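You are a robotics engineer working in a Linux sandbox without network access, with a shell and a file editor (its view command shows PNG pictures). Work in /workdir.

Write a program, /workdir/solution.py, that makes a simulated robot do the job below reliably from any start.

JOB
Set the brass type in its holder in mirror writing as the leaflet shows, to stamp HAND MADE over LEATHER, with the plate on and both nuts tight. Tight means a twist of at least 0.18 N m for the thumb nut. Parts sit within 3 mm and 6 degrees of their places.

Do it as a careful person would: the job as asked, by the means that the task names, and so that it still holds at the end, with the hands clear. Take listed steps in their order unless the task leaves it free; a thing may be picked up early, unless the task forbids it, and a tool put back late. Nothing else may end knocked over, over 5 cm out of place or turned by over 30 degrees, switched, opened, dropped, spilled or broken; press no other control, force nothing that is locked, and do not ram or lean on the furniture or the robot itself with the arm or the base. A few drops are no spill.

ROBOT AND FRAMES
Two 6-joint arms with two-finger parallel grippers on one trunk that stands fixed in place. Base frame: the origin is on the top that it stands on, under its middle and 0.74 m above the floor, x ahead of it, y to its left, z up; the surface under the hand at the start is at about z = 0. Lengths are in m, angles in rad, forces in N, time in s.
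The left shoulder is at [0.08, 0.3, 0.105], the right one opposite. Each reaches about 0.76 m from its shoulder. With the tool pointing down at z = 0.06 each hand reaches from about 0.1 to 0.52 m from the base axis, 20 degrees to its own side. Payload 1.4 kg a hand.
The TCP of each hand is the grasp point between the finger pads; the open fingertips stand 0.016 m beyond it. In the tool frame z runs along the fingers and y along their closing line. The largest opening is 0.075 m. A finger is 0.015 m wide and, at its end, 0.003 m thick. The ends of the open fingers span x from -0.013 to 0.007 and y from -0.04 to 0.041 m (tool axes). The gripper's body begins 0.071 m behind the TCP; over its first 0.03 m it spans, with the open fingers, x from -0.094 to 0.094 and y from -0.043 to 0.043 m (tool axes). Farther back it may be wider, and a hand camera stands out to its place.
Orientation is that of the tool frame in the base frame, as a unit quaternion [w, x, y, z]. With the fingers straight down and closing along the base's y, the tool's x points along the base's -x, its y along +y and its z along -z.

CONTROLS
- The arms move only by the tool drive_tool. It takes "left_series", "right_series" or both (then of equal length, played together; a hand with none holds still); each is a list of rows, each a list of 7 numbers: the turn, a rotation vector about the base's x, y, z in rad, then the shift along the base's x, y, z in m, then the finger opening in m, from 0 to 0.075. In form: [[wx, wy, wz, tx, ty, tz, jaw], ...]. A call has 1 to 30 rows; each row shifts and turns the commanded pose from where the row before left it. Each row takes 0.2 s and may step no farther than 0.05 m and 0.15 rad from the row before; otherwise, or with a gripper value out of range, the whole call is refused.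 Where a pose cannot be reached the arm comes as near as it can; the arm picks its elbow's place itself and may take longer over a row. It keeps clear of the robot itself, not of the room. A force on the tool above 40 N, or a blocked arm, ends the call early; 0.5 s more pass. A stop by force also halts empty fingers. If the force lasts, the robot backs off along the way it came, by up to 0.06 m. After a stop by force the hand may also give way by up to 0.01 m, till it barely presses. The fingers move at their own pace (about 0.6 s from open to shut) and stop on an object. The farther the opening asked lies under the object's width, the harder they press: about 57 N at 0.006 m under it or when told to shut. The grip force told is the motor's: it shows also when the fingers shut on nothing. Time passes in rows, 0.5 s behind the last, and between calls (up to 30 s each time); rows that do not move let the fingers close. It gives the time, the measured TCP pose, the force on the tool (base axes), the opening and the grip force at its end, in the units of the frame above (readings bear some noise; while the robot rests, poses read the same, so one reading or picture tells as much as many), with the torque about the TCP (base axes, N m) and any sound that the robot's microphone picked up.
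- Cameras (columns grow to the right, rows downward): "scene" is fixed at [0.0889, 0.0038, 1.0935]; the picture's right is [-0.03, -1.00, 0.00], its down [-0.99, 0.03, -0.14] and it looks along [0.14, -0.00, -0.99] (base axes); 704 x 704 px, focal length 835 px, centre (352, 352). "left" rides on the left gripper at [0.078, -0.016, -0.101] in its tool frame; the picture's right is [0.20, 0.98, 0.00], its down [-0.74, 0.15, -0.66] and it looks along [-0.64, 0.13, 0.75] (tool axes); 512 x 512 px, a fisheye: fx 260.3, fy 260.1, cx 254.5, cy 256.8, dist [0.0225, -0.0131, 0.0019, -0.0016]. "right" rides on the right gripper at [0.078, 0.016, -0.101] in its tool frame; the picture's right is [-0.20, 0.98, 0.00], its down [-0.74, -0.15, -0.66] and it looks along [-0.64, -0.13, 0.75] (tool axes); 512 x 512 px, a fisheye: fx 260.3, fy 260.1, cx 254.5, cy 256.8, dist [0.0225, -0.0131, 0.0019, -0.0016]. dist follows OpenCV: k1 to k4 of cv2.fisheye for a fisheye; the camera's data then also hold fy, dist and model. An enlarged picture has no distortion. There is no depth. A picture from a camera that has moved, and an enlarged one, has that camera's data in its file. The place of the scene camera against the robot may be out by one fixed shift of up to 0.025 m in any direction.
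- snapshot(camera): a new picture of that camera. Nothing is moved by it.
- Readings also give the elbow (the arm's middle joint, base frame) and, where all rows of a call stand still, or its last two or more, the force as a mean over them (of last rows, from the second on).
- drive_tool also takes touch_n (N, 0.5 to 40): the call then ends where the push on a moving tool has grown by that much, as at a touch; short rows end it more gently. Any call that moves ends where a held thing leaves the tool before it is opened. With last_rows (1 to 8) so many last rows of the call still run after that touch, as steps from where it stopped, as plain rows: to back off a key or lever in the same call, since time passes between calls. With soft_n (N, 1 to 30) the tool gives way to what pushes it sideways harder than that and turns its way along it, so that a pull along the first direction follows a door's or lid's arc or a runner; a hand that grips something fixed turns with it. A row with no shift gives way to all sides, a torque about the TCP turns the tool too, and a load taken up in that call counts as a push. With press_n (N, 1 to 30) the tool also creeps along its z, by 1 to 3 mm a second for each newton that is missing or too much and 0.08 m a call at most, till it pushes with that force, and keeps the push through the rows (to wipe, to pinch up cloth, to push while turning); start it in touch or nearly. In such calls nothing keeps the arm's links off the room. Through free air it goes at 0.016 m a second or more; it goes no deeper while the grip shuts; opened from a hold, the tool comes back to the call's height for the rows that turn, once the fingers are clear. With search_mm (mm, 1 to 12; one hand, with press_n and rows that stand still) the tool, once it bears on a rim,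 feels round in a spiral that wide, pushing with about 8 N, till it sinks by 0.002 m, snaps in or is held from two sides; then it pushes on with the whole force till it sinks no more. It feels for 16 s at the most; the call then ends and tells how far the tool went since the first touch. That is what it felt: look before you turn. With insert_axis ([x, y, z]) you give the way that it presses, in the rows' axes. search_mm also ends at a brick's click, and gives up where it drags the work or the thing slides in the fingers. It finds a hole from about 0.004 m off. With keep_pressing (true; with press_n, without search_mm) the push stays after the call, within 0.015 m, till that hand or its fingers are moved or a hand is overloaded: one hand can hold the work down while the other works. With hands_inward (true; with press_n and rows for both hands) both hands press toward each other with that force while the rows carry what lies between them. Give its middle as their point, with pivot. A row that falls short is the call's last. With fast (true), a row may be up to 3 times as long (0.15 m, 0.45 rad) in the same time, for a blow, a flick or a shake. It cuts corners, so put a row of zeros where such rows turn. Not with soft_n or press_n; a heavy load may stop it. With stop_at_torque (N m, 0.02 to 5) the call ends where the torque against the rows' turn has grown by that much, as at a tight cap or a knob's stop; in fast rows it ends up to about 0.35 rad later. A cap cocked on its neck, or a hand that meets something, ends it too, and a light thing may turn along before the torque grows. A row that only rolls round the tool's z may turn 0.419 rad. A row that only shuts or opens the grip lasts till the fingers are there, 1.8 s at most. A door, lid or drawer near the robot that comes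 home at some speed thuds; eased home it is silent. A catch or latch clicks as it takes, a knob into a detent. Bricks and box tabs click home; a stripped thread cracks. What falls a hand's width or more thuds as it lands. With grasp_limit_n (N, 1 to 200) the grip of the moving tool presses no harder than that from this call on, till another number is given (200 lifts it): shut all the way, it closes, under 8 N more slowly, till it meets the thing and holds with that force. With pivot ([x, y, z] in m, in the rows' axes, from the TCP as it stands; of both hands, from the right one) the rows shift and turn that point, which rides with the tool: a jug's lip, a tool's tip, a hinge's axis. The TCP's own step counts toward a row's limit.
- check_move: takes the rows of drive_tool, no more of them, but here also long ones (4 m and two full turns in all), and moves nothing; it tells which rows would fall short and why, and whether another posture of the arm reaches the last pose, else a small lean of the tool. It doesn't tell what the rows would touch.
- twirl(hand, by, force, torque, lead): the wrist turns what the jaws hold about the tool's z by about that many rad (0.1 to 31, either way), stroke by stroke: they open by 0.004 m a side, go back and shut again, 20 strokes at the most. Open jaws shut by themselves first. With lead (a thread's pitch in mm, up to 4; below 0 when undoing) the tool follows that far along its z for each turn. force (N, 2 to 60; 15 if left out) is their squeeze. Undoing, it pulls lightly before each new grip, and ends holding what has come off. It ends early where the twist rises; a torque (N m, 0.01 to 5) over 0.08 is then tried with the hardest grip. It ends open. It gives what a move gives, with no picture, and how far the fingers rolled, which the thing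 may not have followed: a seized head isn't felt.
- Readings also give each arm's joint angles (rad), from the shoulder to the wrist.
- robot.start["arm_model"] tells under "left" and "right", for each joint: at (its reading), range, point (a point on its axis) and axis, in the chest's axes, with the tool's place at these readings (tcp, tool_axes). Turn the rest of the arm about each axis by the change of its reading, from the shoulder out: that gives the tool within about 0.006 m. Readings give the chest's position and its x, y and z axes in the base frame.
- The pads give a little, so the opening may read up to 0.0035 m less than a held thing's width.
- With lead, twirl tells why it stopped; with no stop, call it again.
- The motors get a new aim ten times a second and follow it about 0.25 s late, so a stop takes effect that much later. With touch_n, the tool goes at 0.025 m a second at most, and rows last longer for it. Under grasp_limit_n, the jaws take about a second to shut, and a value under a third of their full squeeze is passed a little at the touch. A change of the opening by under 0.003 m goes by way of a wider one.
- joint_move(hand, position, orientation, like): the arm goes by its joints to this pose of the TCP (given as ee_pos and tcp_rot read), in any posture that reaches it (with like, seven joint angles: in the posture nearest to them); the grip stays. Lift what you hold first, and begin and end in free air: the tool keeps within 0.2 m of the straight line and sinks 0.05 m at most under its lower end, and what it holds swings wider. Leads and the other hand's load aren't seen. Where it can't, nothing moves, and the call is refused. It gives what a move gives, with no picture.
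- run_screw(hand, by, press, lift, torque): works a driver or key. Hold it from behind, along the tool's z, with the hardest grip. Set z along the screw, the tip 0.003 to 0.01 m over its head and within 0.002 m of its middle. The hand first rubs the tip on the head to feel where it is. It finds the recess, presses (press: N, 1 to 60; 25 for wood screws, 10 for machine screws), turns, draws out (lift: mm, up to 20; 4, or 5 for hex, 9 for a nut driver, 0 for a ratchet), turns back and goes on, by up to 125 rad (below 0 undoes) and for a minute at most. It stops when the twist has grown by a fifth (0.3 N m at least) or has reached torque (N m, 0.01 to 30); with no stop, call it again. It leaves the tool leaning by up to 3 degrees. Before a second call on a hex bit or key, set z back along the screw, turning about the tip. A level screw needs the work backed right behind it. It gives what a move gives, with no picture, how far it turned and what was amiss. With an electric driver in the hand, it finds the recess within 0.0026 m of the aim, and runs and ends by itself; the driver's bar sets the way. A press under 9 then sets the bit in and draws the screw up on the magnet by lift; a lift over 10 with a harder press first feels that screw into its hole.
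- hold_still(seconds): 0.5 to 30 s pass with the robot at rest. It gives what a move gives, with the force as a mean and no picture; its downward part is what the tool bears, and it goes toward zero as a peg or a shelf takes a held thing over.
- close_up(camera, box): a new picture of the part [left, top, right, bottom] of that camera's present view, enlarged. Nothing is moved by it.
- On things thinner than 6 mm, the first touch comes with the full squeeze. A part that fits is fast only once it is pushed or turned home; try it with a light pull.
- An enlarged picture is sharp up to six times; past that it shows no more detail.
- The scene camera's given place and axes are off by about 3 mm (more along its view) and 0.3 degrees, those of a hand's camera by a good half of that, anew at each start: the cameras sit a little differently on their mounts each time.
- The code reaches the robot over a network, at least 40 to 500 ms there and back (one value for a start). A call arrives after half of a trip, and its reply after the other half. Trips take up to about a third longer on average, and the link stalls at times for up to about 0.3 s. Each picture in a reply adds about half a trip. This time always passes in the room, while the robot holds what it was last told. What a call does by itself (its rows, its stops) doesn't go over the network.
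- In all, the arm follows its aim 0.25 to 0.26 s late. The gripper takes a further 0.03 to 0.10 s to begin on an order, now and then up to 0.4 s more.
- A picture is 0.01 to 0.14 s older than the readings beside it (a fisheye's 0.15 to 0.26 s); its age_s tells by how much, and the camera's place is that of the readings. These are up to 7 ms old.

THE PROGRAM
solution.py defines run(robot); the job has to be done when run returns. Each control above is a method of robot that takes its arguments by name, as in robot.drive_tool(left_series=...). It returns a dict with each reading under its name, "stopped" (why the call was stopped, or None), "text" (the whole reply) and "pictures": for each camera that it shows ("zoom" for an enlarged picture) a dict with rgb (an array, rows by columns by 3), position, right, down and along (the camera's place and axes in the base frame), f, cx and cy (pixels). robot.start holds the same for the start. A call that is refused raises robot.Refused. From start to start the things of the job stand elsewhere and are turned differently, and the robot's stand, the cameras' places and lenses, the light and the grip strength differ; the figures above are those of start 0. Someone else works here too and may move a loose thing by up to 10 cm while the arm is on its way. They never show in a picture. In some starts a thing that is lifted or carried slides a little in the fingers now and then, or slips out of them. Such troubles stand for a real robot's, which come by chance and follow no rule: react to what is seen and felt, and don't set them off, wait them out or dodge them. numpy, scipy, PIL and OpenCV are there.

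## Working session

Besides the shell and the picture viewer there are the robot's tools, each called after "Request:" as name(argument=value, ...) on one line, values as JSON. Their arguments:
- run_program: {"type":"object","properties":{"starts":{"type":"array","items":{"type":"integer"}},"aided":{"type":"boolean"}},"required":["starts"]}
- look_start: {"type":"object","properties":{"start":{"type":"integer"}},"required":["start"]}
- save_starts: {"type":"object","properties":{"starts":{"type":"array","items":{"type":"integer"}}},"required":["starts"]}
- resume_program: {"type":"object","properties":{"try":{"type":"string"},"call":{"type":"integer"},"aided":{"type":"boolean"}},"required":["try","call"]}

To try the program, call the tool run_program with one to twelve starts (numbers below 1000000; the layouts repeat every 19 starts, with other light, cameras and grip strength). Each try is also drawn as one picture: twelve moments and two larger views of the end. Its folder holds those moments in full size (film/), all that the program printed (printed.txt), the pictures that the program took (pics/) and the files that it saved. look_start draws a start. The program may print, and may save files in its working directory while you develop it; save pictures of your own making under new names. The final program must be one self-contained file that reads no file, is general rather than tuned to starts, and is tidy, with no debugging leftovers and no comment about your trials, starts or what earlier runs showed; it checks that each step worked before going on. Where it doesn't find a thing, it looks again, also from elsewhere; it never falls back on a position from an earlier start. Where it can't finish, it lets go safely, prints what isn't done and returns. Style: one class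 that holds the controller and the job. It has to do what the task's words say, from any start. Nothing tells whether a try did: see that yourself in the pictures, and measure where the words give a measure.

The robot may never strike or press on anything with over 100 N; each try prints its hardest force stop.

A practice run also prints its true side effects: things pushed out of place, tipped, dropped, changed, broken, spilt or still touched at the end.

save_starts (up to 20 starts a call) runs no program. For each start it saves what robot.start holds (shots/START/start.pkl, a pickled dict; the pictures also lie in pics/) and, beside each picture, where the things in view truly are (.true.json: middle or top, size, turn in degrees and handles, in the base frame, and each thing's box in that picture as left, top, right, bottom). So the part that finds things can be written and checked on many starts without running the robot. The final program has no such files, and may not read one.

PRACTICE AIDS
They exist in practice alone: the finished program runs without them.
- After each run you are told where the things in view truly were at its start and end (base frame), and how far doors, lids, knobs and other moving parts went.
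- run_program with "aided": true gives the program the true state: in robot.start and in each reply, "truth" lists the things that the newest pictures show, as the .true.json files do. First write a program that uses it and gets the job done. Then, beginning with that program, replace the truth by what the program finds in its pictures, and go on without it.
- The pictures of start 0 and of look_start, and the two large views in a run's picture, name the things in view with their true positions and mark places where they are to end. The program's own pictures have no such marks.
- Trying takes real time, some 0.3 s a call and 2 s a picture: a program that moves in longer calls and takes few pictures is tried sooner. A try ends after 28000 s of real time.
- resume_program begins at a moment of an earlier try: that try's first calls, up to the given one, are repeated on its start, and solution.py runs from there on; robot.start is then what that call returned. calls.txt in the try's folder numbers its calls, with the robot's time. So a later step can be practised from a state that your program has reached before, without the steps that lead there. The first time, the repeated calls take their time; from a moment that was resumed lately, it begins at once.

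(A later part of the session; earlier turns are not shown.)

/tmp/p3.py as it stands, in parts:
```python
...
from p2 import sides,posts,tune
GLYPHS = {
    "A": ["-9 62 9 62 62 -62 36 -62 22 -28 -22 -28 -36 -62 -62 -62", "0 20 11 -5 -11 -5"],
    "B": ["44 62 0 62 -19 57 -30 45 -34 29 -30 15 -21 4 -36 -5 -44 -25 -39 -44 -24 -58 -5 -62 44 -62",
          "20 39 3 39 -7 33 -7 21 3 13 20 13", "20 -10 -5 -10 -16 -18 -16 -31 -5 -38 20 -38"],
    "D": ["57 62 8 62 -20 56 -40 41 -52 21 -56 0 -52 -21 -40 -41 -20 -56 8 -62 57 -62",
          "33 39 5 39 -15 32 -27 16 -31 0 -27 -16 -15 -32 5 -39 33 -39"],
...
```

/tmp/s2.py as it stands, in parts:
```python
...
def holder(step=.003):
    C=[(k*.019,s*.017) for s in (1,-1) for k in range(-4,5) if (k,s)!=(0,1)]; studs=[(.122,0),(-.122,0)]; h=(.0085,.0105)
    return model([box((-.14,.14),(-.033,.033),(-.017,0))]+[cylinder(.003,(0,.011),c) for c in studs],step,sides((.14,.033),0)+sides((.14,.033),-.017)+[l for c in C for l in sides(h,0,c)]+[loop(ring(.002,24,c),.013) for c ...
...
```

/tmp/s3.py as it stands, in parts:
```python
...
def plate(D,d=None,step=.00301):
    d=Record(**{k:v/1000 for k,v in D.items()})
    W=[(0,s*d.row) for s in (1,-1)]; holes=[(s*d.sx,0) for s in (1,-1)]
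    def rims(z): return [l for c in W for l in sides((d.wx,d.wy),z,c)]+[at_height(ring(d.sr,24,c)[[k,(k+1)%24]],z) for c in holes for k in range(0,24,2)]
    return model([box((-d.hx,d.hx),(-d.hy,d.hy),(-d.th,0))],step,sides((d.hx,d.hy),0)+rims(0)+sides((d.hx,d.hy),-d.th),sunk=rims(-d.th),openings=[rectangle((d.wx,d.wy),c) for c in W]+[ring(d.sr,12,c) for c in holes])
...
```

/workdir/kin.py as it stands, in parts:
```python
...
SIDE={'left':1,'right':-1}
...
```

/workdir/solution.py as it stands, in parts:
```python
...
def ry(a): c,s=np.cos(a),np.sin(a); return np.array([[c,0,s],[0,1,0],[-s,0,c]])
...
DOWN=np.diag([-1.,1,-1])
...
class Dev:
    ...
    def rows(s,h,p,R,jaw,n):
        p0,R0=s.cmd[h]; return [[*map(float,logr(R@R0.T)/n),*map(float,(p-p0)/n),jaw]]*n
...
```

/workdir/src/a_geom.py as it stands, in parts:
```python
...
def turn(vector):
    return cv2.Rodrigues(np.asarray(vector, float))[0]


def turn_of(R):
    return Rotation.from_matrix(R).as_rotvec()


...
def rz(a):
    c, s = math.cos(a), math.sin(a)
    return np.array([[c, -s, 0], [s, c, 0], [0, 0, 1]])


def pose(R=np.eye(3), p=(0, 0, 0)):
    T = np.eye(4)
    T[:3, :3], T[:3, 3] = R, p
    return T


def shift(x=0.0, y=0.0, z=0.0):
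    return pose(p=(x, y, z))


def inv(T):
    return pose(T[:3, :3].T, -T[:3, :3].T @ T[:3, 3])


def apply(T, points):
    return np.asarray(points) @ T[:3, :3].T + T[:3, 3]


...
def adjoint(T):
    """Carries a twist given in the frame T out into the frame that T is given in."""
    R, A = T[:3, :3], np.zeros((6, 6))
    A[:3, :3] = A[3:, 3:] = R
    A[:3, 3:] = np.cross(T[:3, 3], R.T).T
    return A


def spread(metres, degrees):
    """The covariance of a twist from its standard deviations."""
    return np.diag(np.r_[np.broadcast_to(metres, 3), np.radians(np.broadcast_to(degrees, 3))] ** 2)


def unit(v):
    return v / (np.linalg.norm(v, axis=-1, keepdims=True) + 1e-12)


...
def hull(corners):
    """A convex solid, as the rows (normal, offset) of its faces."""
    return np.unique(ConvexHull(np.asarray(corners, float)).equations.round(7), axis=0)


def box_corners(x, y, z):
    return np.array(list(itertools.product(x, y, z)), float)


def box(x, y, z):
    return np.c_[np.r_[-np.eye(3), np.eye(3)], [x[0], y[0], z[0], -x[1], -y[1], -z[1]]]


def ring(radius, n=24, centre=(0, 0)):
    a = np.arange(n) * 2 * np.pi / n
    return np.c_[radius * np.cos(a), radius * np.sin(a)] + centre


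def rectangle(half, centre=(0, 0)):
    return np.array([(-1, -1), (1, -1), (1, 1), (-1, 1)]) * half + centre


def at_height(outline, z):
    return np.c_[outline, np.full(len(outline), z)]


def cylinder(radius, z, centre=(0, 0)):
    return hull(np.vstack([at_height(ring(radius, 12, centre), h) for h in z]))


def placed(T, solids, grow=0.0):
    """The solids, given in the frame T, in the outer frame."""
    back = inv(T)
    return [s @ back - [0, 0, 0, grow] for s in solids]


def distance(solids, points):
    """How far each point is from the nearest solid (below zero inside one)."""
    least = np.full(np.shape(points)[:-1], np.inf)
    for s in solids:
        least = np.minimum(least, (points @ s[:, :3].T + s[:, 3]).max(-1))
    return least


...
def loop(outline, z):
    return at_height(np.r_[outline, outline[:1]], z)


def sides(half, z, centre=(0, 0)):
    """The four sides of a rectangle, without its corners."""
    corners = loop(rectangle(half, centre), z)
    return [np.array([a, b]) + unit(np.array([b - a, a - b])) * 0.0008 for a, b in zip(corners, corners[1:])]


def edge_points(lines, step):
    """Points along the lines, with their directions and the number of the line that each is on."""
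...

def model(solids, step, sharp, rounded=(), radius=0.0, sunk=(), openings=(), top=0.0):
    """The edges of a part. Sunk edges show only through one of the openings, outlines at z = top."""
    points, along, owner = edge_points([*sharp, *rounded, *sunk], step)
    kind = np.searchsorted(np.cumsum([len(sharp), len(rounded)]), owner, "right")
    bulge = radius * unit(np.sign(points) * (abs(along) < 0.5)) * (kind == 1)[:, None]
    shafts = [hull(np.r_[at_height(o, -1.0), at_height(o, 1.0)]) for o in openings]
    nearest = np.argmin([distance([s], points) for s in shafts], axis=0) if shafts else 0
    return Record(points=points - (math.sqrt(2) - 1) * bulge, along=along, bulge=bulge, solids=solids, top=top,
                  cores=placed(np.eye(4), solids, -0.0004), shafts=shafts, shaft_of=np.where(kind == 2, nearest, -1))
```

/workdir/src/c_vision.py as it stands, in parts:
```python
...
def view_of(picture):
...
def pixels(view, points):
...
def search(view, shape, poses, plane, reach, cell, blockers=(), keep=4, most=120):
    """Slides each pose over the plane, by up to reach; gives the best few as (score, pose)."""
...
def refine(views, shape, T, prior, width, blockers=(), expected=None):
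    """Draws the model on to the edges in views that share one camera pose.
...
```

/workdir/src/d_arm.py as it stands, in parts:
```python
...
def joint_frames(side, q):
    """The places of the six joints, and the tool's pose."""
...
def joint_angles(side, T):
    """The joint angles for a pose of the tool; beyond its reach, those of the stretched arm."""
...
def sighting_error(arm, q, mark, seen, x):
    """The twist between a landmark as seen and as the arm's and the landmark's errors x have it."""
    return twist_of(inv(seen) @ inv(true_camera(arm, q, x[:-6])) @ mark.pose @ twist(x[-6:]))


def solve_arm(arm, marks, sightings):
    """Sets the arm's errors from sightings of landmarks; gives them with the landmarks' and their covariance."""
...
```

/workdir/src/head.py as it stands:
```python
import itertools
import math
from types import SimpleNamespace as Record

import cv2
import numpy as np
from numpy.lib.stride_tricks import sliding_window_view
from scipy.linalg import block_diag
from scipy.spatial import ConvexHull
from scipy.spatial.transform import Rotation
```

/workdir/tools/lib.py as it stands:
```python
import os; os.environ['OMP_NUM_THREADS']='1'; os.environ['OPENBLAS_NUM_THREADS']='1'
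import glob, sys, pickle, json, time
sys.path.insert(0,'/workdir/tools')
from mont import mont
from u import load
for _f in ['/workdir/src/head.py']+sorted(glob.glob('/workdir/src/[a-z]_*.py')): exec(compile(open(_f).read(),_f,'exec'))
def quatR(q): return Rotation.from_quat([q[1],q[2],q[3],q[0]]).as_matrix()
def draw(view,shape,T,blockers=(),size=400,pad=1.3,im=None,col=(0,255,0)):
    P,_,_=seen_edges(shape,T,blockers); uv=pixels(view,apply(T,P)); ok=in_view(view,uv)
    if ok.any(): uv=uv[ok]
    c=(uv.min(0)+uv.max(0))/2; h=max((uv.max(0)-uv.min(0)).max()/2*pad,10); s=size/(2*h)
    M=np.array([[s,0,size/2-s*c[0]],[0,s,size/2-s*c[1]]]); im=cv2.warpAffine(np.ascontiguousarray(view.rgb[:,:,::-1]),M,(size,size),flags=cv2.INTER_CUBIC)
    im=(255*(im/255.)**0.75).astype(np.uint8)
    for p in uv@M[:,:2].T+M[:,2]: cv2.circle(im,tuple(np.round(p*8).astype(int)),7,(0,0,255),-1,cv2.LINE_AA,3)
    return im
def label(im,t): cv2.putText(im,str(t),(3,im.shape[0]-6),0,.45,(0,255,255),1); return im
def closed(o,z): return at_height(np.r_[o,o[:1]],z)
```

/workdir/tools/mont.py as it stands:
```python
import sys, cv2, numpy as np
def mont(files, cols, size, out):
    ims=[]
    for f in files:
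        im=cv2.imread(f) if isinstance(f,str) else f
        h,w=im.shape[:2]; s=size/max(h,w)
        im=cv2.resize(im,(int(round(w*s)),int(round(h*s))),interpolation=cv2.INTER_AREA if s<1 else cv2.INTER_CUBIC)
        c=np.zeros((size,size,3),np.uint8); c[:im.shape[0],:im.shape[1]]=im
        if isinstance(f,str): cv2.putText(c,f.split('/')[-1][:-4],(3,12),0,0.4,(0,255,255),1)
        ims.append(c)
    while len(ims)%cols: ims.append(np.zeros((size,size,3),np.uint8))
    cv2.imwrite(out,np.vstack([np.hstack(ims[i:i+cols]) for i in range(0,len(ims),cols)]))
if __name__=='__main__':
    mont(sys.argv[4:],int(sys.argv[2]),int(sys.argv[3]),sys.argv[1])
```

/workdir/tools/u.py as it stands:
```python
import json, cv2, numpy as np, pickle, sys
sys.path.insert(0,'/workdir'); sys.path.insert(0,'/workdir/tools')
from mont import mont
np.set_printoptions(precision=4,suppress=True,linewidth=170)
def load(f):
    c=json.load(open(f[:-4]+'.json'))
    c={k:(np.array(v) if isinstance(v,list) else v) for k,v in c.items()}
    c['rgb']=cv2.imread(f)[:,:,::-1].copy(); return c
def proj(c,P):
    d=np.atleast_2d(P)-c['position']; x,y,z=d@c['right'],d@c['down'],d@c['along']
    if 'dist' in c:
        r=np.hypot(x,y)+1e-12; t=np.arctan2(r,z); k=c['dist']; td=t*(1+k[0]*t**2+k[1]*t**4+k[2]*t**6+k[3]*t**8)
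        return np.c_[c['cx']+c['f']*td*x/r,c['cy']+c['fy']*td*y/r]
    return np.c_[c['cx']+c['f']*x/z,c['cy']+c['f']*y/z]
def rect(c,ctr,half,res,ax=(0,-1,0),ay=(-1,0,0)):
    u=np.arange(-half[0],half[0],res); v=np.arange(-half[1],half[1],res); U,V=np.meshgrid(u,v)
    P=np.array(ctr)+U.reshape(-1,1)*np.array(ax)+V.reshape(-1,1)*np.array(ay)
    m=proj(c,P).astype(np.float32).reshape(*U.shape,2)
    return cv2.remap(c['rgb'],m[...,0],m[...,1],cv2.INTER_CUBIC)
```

View /tmp/a.png

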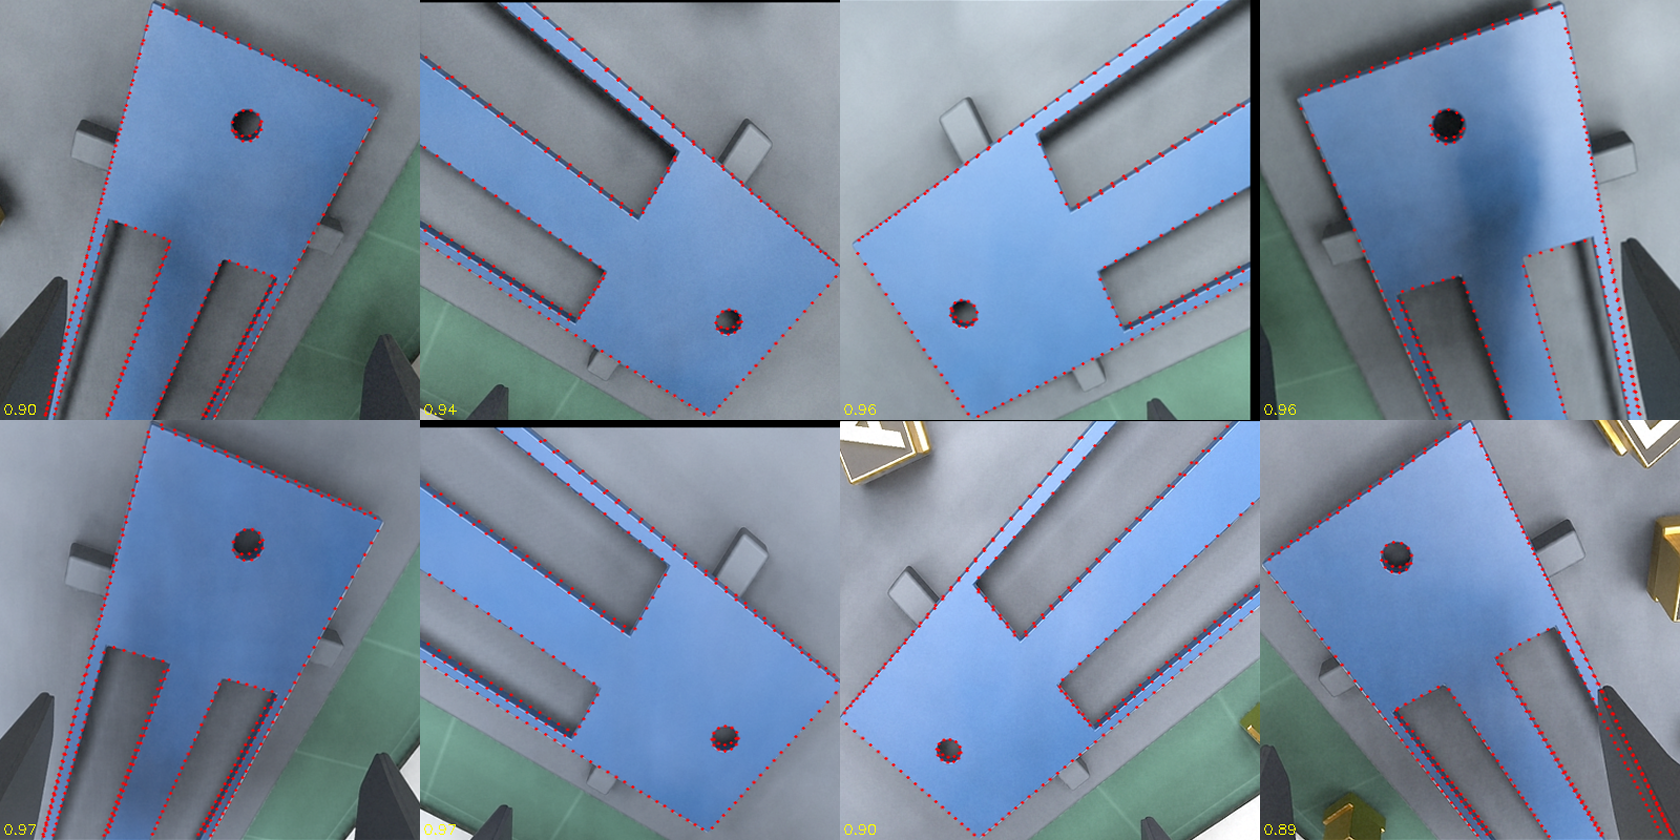

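```bash
cd /workdir; python3 - <<'EOF'
s=open('/workdir/src/a_geom.py').read()
a=s.index('def model(')
s=s[:a]+'''def model(solids, step, sharp, blocks=(), radius=0.0, sunk=(), openings=(), top=0.0):
    """The edges of a part. Blocks have rounded edges; sunk ones show only through an opening at z = top."""
    rounded, middles = [], []
    for corners in (box_corners(*block) for block in blocks):
        for a, b in itertools.combinations(corners, 2):
            if (a != b).sum() == 1:
                rounded.append(np.array([a, b]) + unit(np.array([b - a, a - b])) * 0.001)
                middles.append(corners.mean(0))
    points, along, owner = edge_points([*rounded, *sharp, *sunk], step)
    kind = np.searchsorted(np.cumsum([len(rounded), len(sharp)]), owner, "right")
    bulge, k = np.zeros_like(points), kind == 0
    bulge[k] = radius * unit(np.sign(points[k] - np.reshape(middles, (-1, 3))[owner[k]]) * (along[k] == 0))
    shafts = [hull(np.r_[at_height(o, -1.0), at_height(o, 1.0)]) for o in openings]
    nearest = np.argmin([distance([s], points) for s in shafts], axis=0) if shafts else 0
    return Record(points=points - (math.sqrt(2) - 1) * bulge, along=along, bulge=bulge, solids=solids, top=top,
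                  cores=placed(np.eye(4), solids, -0.0004), shafts=shafts, shaft_of=np.where(kind == 2, nearest, -1))
'''
open('/workdir/src/a_geom.py','w').write(s)
g=open('/tmp/p3.py').read(); g=g[g.index('GLYPHS = {'):g.index('G={k')]
open('/workdir/src/b_parts.py','w').write('''# ---------------------------------------------------------------- the parts

# The raised letters as seen from above, as outlines in tenths of a millimetre.
'''+g+'''OUTLINES = {letter: [np.array(o.split(), float).reshape(-1, 2) * 0.98e-4 for o in outlines]
            for letter, outlines in GLYPHS.items()}

# A piece of type: the origin is in its middle, z points to its face and y to the letter's head.
PIECE_BOTTOM, PIECE_SHOULDER, PIECE_FACE = -0.0125, 0.0116, 0.0132
PIECE_BLOCKS = [((-0.00785, 0.00785), (-0.00985, 0.00985), (PIECE_BOTTOM, -0.004)),
                ((-0.00793, 0.00793), (-0.00793, 0.00793), (-0.004, PIECE_SHOULDER))]
PIECE_CORNERS = np.vstack([box_corners(*block) for block in PIECE_BLOCKS])
PIECES = {letter: model([box(*block) for block in PIECE_BLOCKS], 0.001,
                        sides((0.0072, 0.0072), PIECE_SHOULDER) + [loop(o, PIECE_FACE) for o in outlines],
                        PIECE_BLOCKS, 0.00062)
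          for letter, outlines in {**OUTLINES, None: []}.items()}

# The holder: the origin is in the middle of its top, x runs along it and y toward the row with the gap.
ROWS = {0.017: "HAND MADE"[::-1], -0.017: "*LEATHER*"[::-1]}
POCKETS = {(0.019 * (k - 4), y): letter for y, row in ROWS.items() for k, letter in enumerate(row) if letter != " "}
POCKET_HALF, POCKET_DEPTH = (0.0085, 0.0105), 0.008
STUDS, STUD_HEIGHT = [(-0.122, 0.0), (0.122, 0.0)], 0.013
HOLDER_HALF, HOLDER_THICKNESS = (0.14, 0.033), 0.017
HOLDER = model([box((-0.14, 0.14), (-0.033, 0.033), (-HOLDER_THICKNESS, 0))]
               + [cylinder(0.003, (0, STUD_HEIGHT - 0.001), c) for c in STUDS], 0.003,
               sides(HOLDER_HALF, 0) + sides(HOLDER_HALF, -HOLDER_THICKNESS)
               + [side for c in POCKETS for side in sides(POCKET_HALF, 0, c)]
               + [loop(ring(0.002, centre=c), STUD_HEIGHT) for c in STUDS],
               sunk=[side for c in POCKETS for side in sides(POCKET_HALF, -POCKET_DEPTH, c)],
               openings=[rectangle(POCKET_HALF, c) for c in POCKETS])

# The plate: the origin is in the middle of its top.
PLATE_HALF, PLATE_THICKNESS, WINDOW_HALF = (0.138, 0.0292), 0.004, (0.0855, 0.00915)
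PLATE_OPENINGS = [rectangle(WINDOW_HALF, (0, y)) for y in ROWS] + [ring(0.0038, centre=c) for c in STUDS]
PLATE = model([box((-0.138, 0.138), (-0.0292, 0.0292), (-PLATE_THICKNESS, 0))], 0.003,
              sides(PLATE_HALF, 0) + sides(PLATE_HALF, -PLATE_THICKNESS) + [loop(o, 0) for o in PLATE_OPENINGS],
              sunk=[loop(o, -PLATE_THICKNESS) for o in PLATE_OPENINGS], openings=PLATE_OPENINGS)

# A thumb nut: the origin is in its middle.
NUT_RADIUS, NUT_HALF = 0.0122, 0.005
NUT_CORNERS = np.vstack([at_height(ring(r), s * z) for r, z in ((NUT_RADIUS, 0.0042), (0.0115, NUT_HALF))
                         for s in (1, -1)])
NUT = model([hull(NUT_CORNERS)], 0.0012,
            [loop(ring(r, 48), s * z) for r, z in ((NUT_RADIUS, 0.0042), (0.0115, NUT_HALF), (0.0034, NUT_HALF))
             for s in (1, -1)])

# The slab that the work lies on: the origin is in the middle of its top, x runs along it.
SLAB_HALF, SLAB_TOP = (0.345, 0.1225), 0.012
SLAB = model([box((-0.345, 0.345), (-0.1225, 0.1225), (-SLAB_TOP, 0))], 0.008, sides(SLAB_HALF, 0))
''')
EOF
cat > /tmp/s5.py <<'EOF'
import sys; sys.path.insert(0,'/workdir/tools'); sys.path.insert(0,'/tmp')
from lib import *
np.set_printoptions(precision=4,suppress=True,linewidth=170)
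D,pd=pickle.load(open('/tmp/s1.pkl','rb')); _,hd=pickle.load(open('/tmp/holder.pkl','rb')); _,ld=pickle.load(open('/tmp/plate.pkl','rb'))
E=[(st,e) for st in (6,9) for e in pickle.load(open(f'runs/006_start{st}/log.pkl','rb'))]
def entry(d): return [(st,e) for st,e in E if np.allclose(e['pic']['position'],d.v.read[:3,3])and e['pic']['f']==d.v.focal[0]][0]
for st in (6,9):
  for hand in SIDE:
        M=[inv(pose(quatR(e['r'][hand+'_tcp_rot']),e['r'][hand+'_ee_pos']))@view_of(e['pic']).read for s,e in E if s==st and e['hand']==hand]
        mount=pose(Rotation.from_matrix([m[:3,:3] for m in M]).mean().as_matrix(),np.mean([m[:3,3] for m in M],0))
        H=pose(rz(-np.pi/2),{6:[.255,.005,.029],9:[.305,-.045,.029]}[st])
        arm=Record(side=SIDE[hand],mount=mount,error=np.zeros(21)); marks=[Record(pose=H,cov=spread(1e-5,.001)),Record(pose=H@shift(0,.133,-.007),cov=spread(.01,[.01,.01,2]))]; sg=[]; idx={}
        for d in hd+pd+ld:
            s,e=entry(d)
            if s!=st or e['hand']!=hand or d.share<.7: continue
            q=joint_angles(arm.side,d.v.read@inv(mount))
            if e['name']=='holder': sg.append((q,0,refine([d.v],HOLDER,d.T,spread(.005,3),.0005)))
            elif e['name']=='plate':
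                r=search(d.v,PLATE,[d.T@pose(turn(np.random.randn(3)*.01))@shift(z=np.random.randn()*.002) for _ in range(20)],d.T,.006,.0005)
                sg.append((q,1,max([refine([d.v],PLATE,T,spread(.005,3),.0015) for _,T in r+[(0,d.T)]],key=lambda f:f.share)))
            else:
                T=d.T.copy(); T[:3,3]*=.985; f=refine([d.v],PIECES[d.name],T,spread(.005,5),.0006); W=d.v.read@f.pose; key=tuple(np.round(e['P'],3))
                if key not in idx:
                    idx[key]=len(marks); marks.append(Record(pose=pose(rz(math.atan2(W[1,0],W[0,0])),[*e['P'][:2],(.012 if e['P'][2]>.02 else 0)+.0125]),cov=spread([.0003 if len(e['name'])>1 else .02]*2+[1e-5],[.01,.01,10])))
                if abs(turn_of(W[:3,:3].T@marks[idx[key]].pose[:3,:3])[2])>1: f.pose=f.pose@pose(rz(np.pi))
                sg.append((q,idx[key],f))
        x,P=solve_arm(arm,marks,sg)
        r=np.array([adjoint(pose(f.pose[:3,:3]))@sighting_error(arm,q,marks[k],f.pose,x[np.r_[:21,21+6*k:27+6*k]]) for q,k,f in sg]); k=np.array([s[1] for s in sg])
        print((k==0).sum(),(k>0).sum(),'z holder',r[k==0,2].mean().round(4),'z piece',r[k>1,2].mean().round(4),'rms',r.std(0)*[1e3,1e3,1e3,57,57,57],'plate',x[27:33],np.mean([s[2].share for s in sg]))
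EOF
time python3 /tmp/s5.py; cat e3.py | head -40
```

```text
4 20 z holder -0.0004 z piece 0.0 rms [1.0433 0.6197 0.7664 0.2351 0.2977 0.2312] plate [ 0.0011 -0.0037  0.005   0.     -0.     -0.001 ] 0.9144080554445585
2 18 z holder 0.0 z piece -0.0001 rms [0.2448 0.2549 0.4199 0.3255 0.4699 0.3329] plate [ 0.0004 -0.004   0.0051  0.      0.      0.0027] 0.9110974967479706
2 12 z holder -0.0007 z piece -0.0 rms [0.7569 0.5834 0.7022 0.2322 0.4268 0.461 ] plate [-0.0004 -0.004   0.0047  0.     -0.     -0.0019] 0.9058757892676762
4 26 z holder 0.0002 z piece -0.0002 rms [0.3407 0.3437 0.4259 0.322  0.2655 0.2262] plate [-0.0002 -0.0028  0.0047 -0.      0.     -0.0024] 0.9177698830763499
def run(robot):
    d=Dev(robot); TR=robot.start['truth']
    def jgo(h,p,R,jaw=None):
        a0=ik(h,*d.cmd[h]); a1=ik(h,np.array(p),R); k=max(1,int(np.ceil(np.abs(a1-a0).max()/0.8)))
        for i in range(1,k+1): d.go({h:fk(h,a0+(a1-a0)*i/k)},jaw=jaw)
    def zh(h,P,w):
        p,R=d.pose(h); sg=SIDE[h]
        c=dict(robot.start['pictures'][h]); p0=np.array(robot.start[h+'_ee_pos']); R0=quatR(robot.start[h+'_tcp_rot'])
        u=proj(c,p0+R0@R.T@(np.array(P)-p))[0]; u=np.clip(u,w/2,512-w/2); return d.zoom(h,[u[0]-w/2,u[1]-w/2,u[0]+w/2,u[1]+w/2])
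    H=np.array(TR[0]['centre']); items=[(t['name'],np.array(t['centre']),t['yaw']) for t in TR[1:] if t['tilt']==0]
    items+=[('k',H+[.082,.185,0],-90),('f',H+[.03,-.235,0],-90),('b',H+[.02,-.34,0],-90),('plate',H+[.135,.11,0],0),('plate',H+[.135,-.11,0],0),('plate',H+[.135,0,0],0),('holder',H+[0,.11,0],0),('holder',H+[0,-.11,0],0),('holder',H,0)]
    for h in SIDE:
        sg=SIDE[h]; o='left' if h=='right' else 'right'
        jgo(o,(0.15,-sg*.55,0.12),tool(-sg*1.0))
        for name,P,yaw in sorted(items,key=lambda i:i[1][1]):
            if P[1]*sg<0: continue
            az=np.arctan2(P[1]-sg*.3,P[0]-.06)
            for roll in (-.9,.9):
                for lean in np.arange(0,.8,.1):
                    R=rz(az)@ry(-lean)@rz(roll)@DOWN; p=P-0.05*R[:,2]-0.02*R[:,0]; p[2]=max(p[2],.08)
                    if margin(h,p,R)>.05: break
                else: continue
                if p[0]>.49: continue
                jgo(h,p,R,0.075); d.rec('part',zh(h,P,200 if name in('plate','holder') else 100),P=P,name=name,yaw=yaw,hand=h)
    d.save()
real	0m6.657s
user	0m6.046s
sys	0m0.564s
```

```bash
cd /workdir
python3 - <<'EOF'
import sys; sys.path.insert(0,'/workdir/tools')
from lib import *
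mont([label(np.ascontiguousarray(pickle.load(open(f'shots/{s}/start.pkl','rb'))['pictures']['scene']['rgb'][:,:,::-1]),s) for s in range(19)],5,380,'/tmp/a.png')
for s in range(19):
    p=pickle.load(open(f'shots/{s}/start.pkl','rb'))['pictures']['scene']; print(s,p['position'],np.round(p['along'],2),p['f'])
EOF
```

```text
0 [0.0889 0.0038 1.0935] [ 0.14 -0.   -0.99] 834.6
1 [0.0717 0.0415 1.0387] [ 0.19 -0.04 -0.98] 880.1
2 [-0.0377  0.0332  1.0193] [ 0.28 -0.04 -0.96] 789.4
3 [-0.2317  0.473   0.7536] [ 0.44 -0.6  -0.67] 967.1
4 [0.042  0.1553 0.9882] [ 0.34 -0.17 -0.92] 832.4
5 [0.1038 0.1129 1.0194] [ 0.22 -0.12 -0.97] 803.8
6 [-0.0173 -0.0443  1.0133] [ 0.26  0.06 -0.96] 803.6
7 [-0.1723 -0.1758  1.2962] [ 0.32  0.21 -0.92] 956.4
8 [-0.0204  0.0501  1.0141] [ 0.3  -0.07 -0.95] 711.9
9 [0.0461 0.0466 0.9557] [ 0.32 -0.07 -0.94] 792.4
10 [0.0034 0.3642 0.9001] [ 0.27 -0.43 -0.86] 745.4
11 [-0.0457 -0.089   1.0372] [ 0.25  0.01 -0.97] 728.0
12 [-0.2507 -0.944   1.5157] [ 0.31  0.48 -0.82] 967.1
13 [-0.2866 -0.6316  1.0948] [ 0.45  0.48 -0.75] 967.1
14 [-0.055   0.1005  0.9885] [ 0.29 -0.17 -0.94] 821.8
15 [-0.1118 -0.0601  1.368 ] [ 0.26  0.02 -0.96] 943.1
16 [-0.0129  0.1014  1.365 ] [ 0.21 -0.01 -0.98] 967.1
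17 [0.0362 0.0058 1.0394] [ 0.26  0.01 -0.97] 767.8
18 [-0.0265  0.3804  0.9078] [ 0.24 -0.5  -0.83] 749.2
```

View /tmp/a.png

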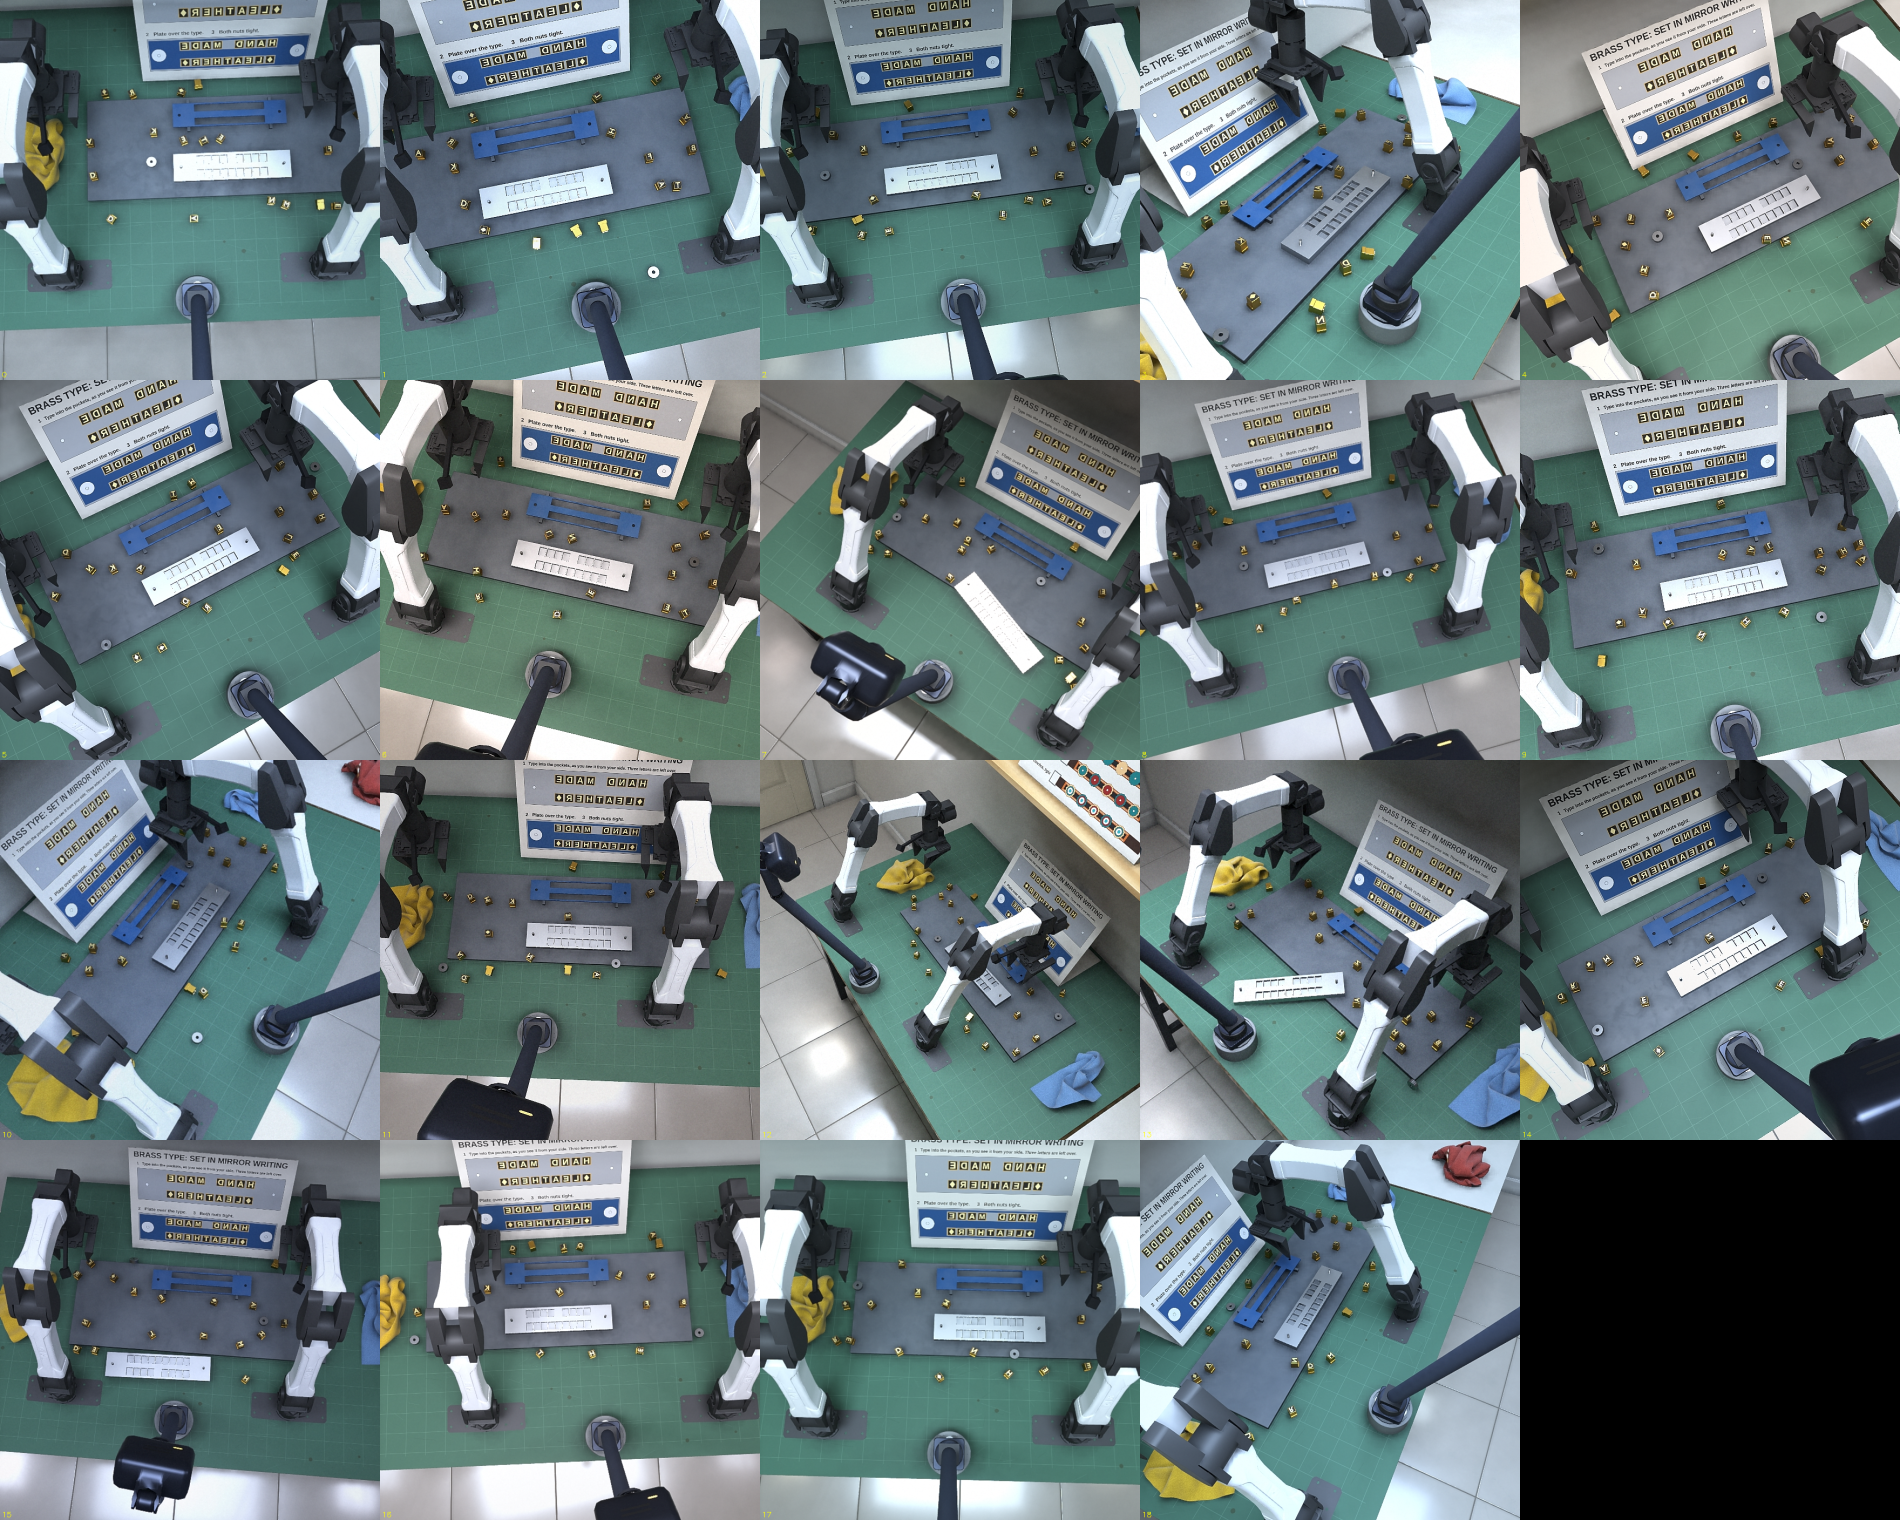

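```bash
cd /workdir; mkdir -p dev; cat > dev/collect.py <<'EOF'
import pickle
def run(robot):
    r=robot.start; rows={}; out={'start':{k:v for k,v in r.items() if k!='text'}}
    for h,s in SIDE.items():
        T=pose(Rotation.from_quat(np.roll(r[h+'_tcp_rot'],-1)).as_matrix(),r[h+'_ee_pos']); q0=joint_angles(s,T)
        a=s*1.8; q1=joint_angles(s,pose(rz(a)@ry(-.3)@DOWN,[.06+.37*math.cos(a),.3*s+.37*math.sin(a),.12]))
        P=[joint_frames(s,q0+(q1-q0)*t)[1] for t in np.linspace(0,1,17)]
        rows[h+'_series']=[[*map(float,turn_of(B[:3,:3]@A[:3,:3].T)),*map(float,B[:3,3]-A[:3,3]),.075] for A,B in zip(P,P[1:])]
    r=robot.drive_tool(**rows); out['park']=r
    r=robot.snapshot(camera='scene'); out['snap']=r; v=view_of(r['pictures']['scene']); C=inv(v.read); out['tiles']=[]
    for x in (.14,.41):
        for y in np.linspace(-.45,.45,5):
            uv=pixels(v,apply(C,box_corners((x-.155,x+.155),(y-.135,y+.135),(0,.03)))).clip(0,704)
            w=max((uv.max(0)-uv.min(0)).max(),117); c=((uv.max(0)+uv.min(0))/2).clip(w/2,704-w/2)
            r=robot.close_up(camera='scene',box=[int(b) for b in (*(c-w/2),*(c+w/2))]); out['tiles'].append((x,y,r['pictures']['zoom']))
    out['zoomreply']={k:v for k,v in r.items() if k!='pictures'}
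    pickle.dump(out,open('log.pkl','wb'))
EOF
cat src/head.py src/[a-d]_*.py dev/collect.py > solution.py; python3 -c "import solution"
```

```text
(no output)
```

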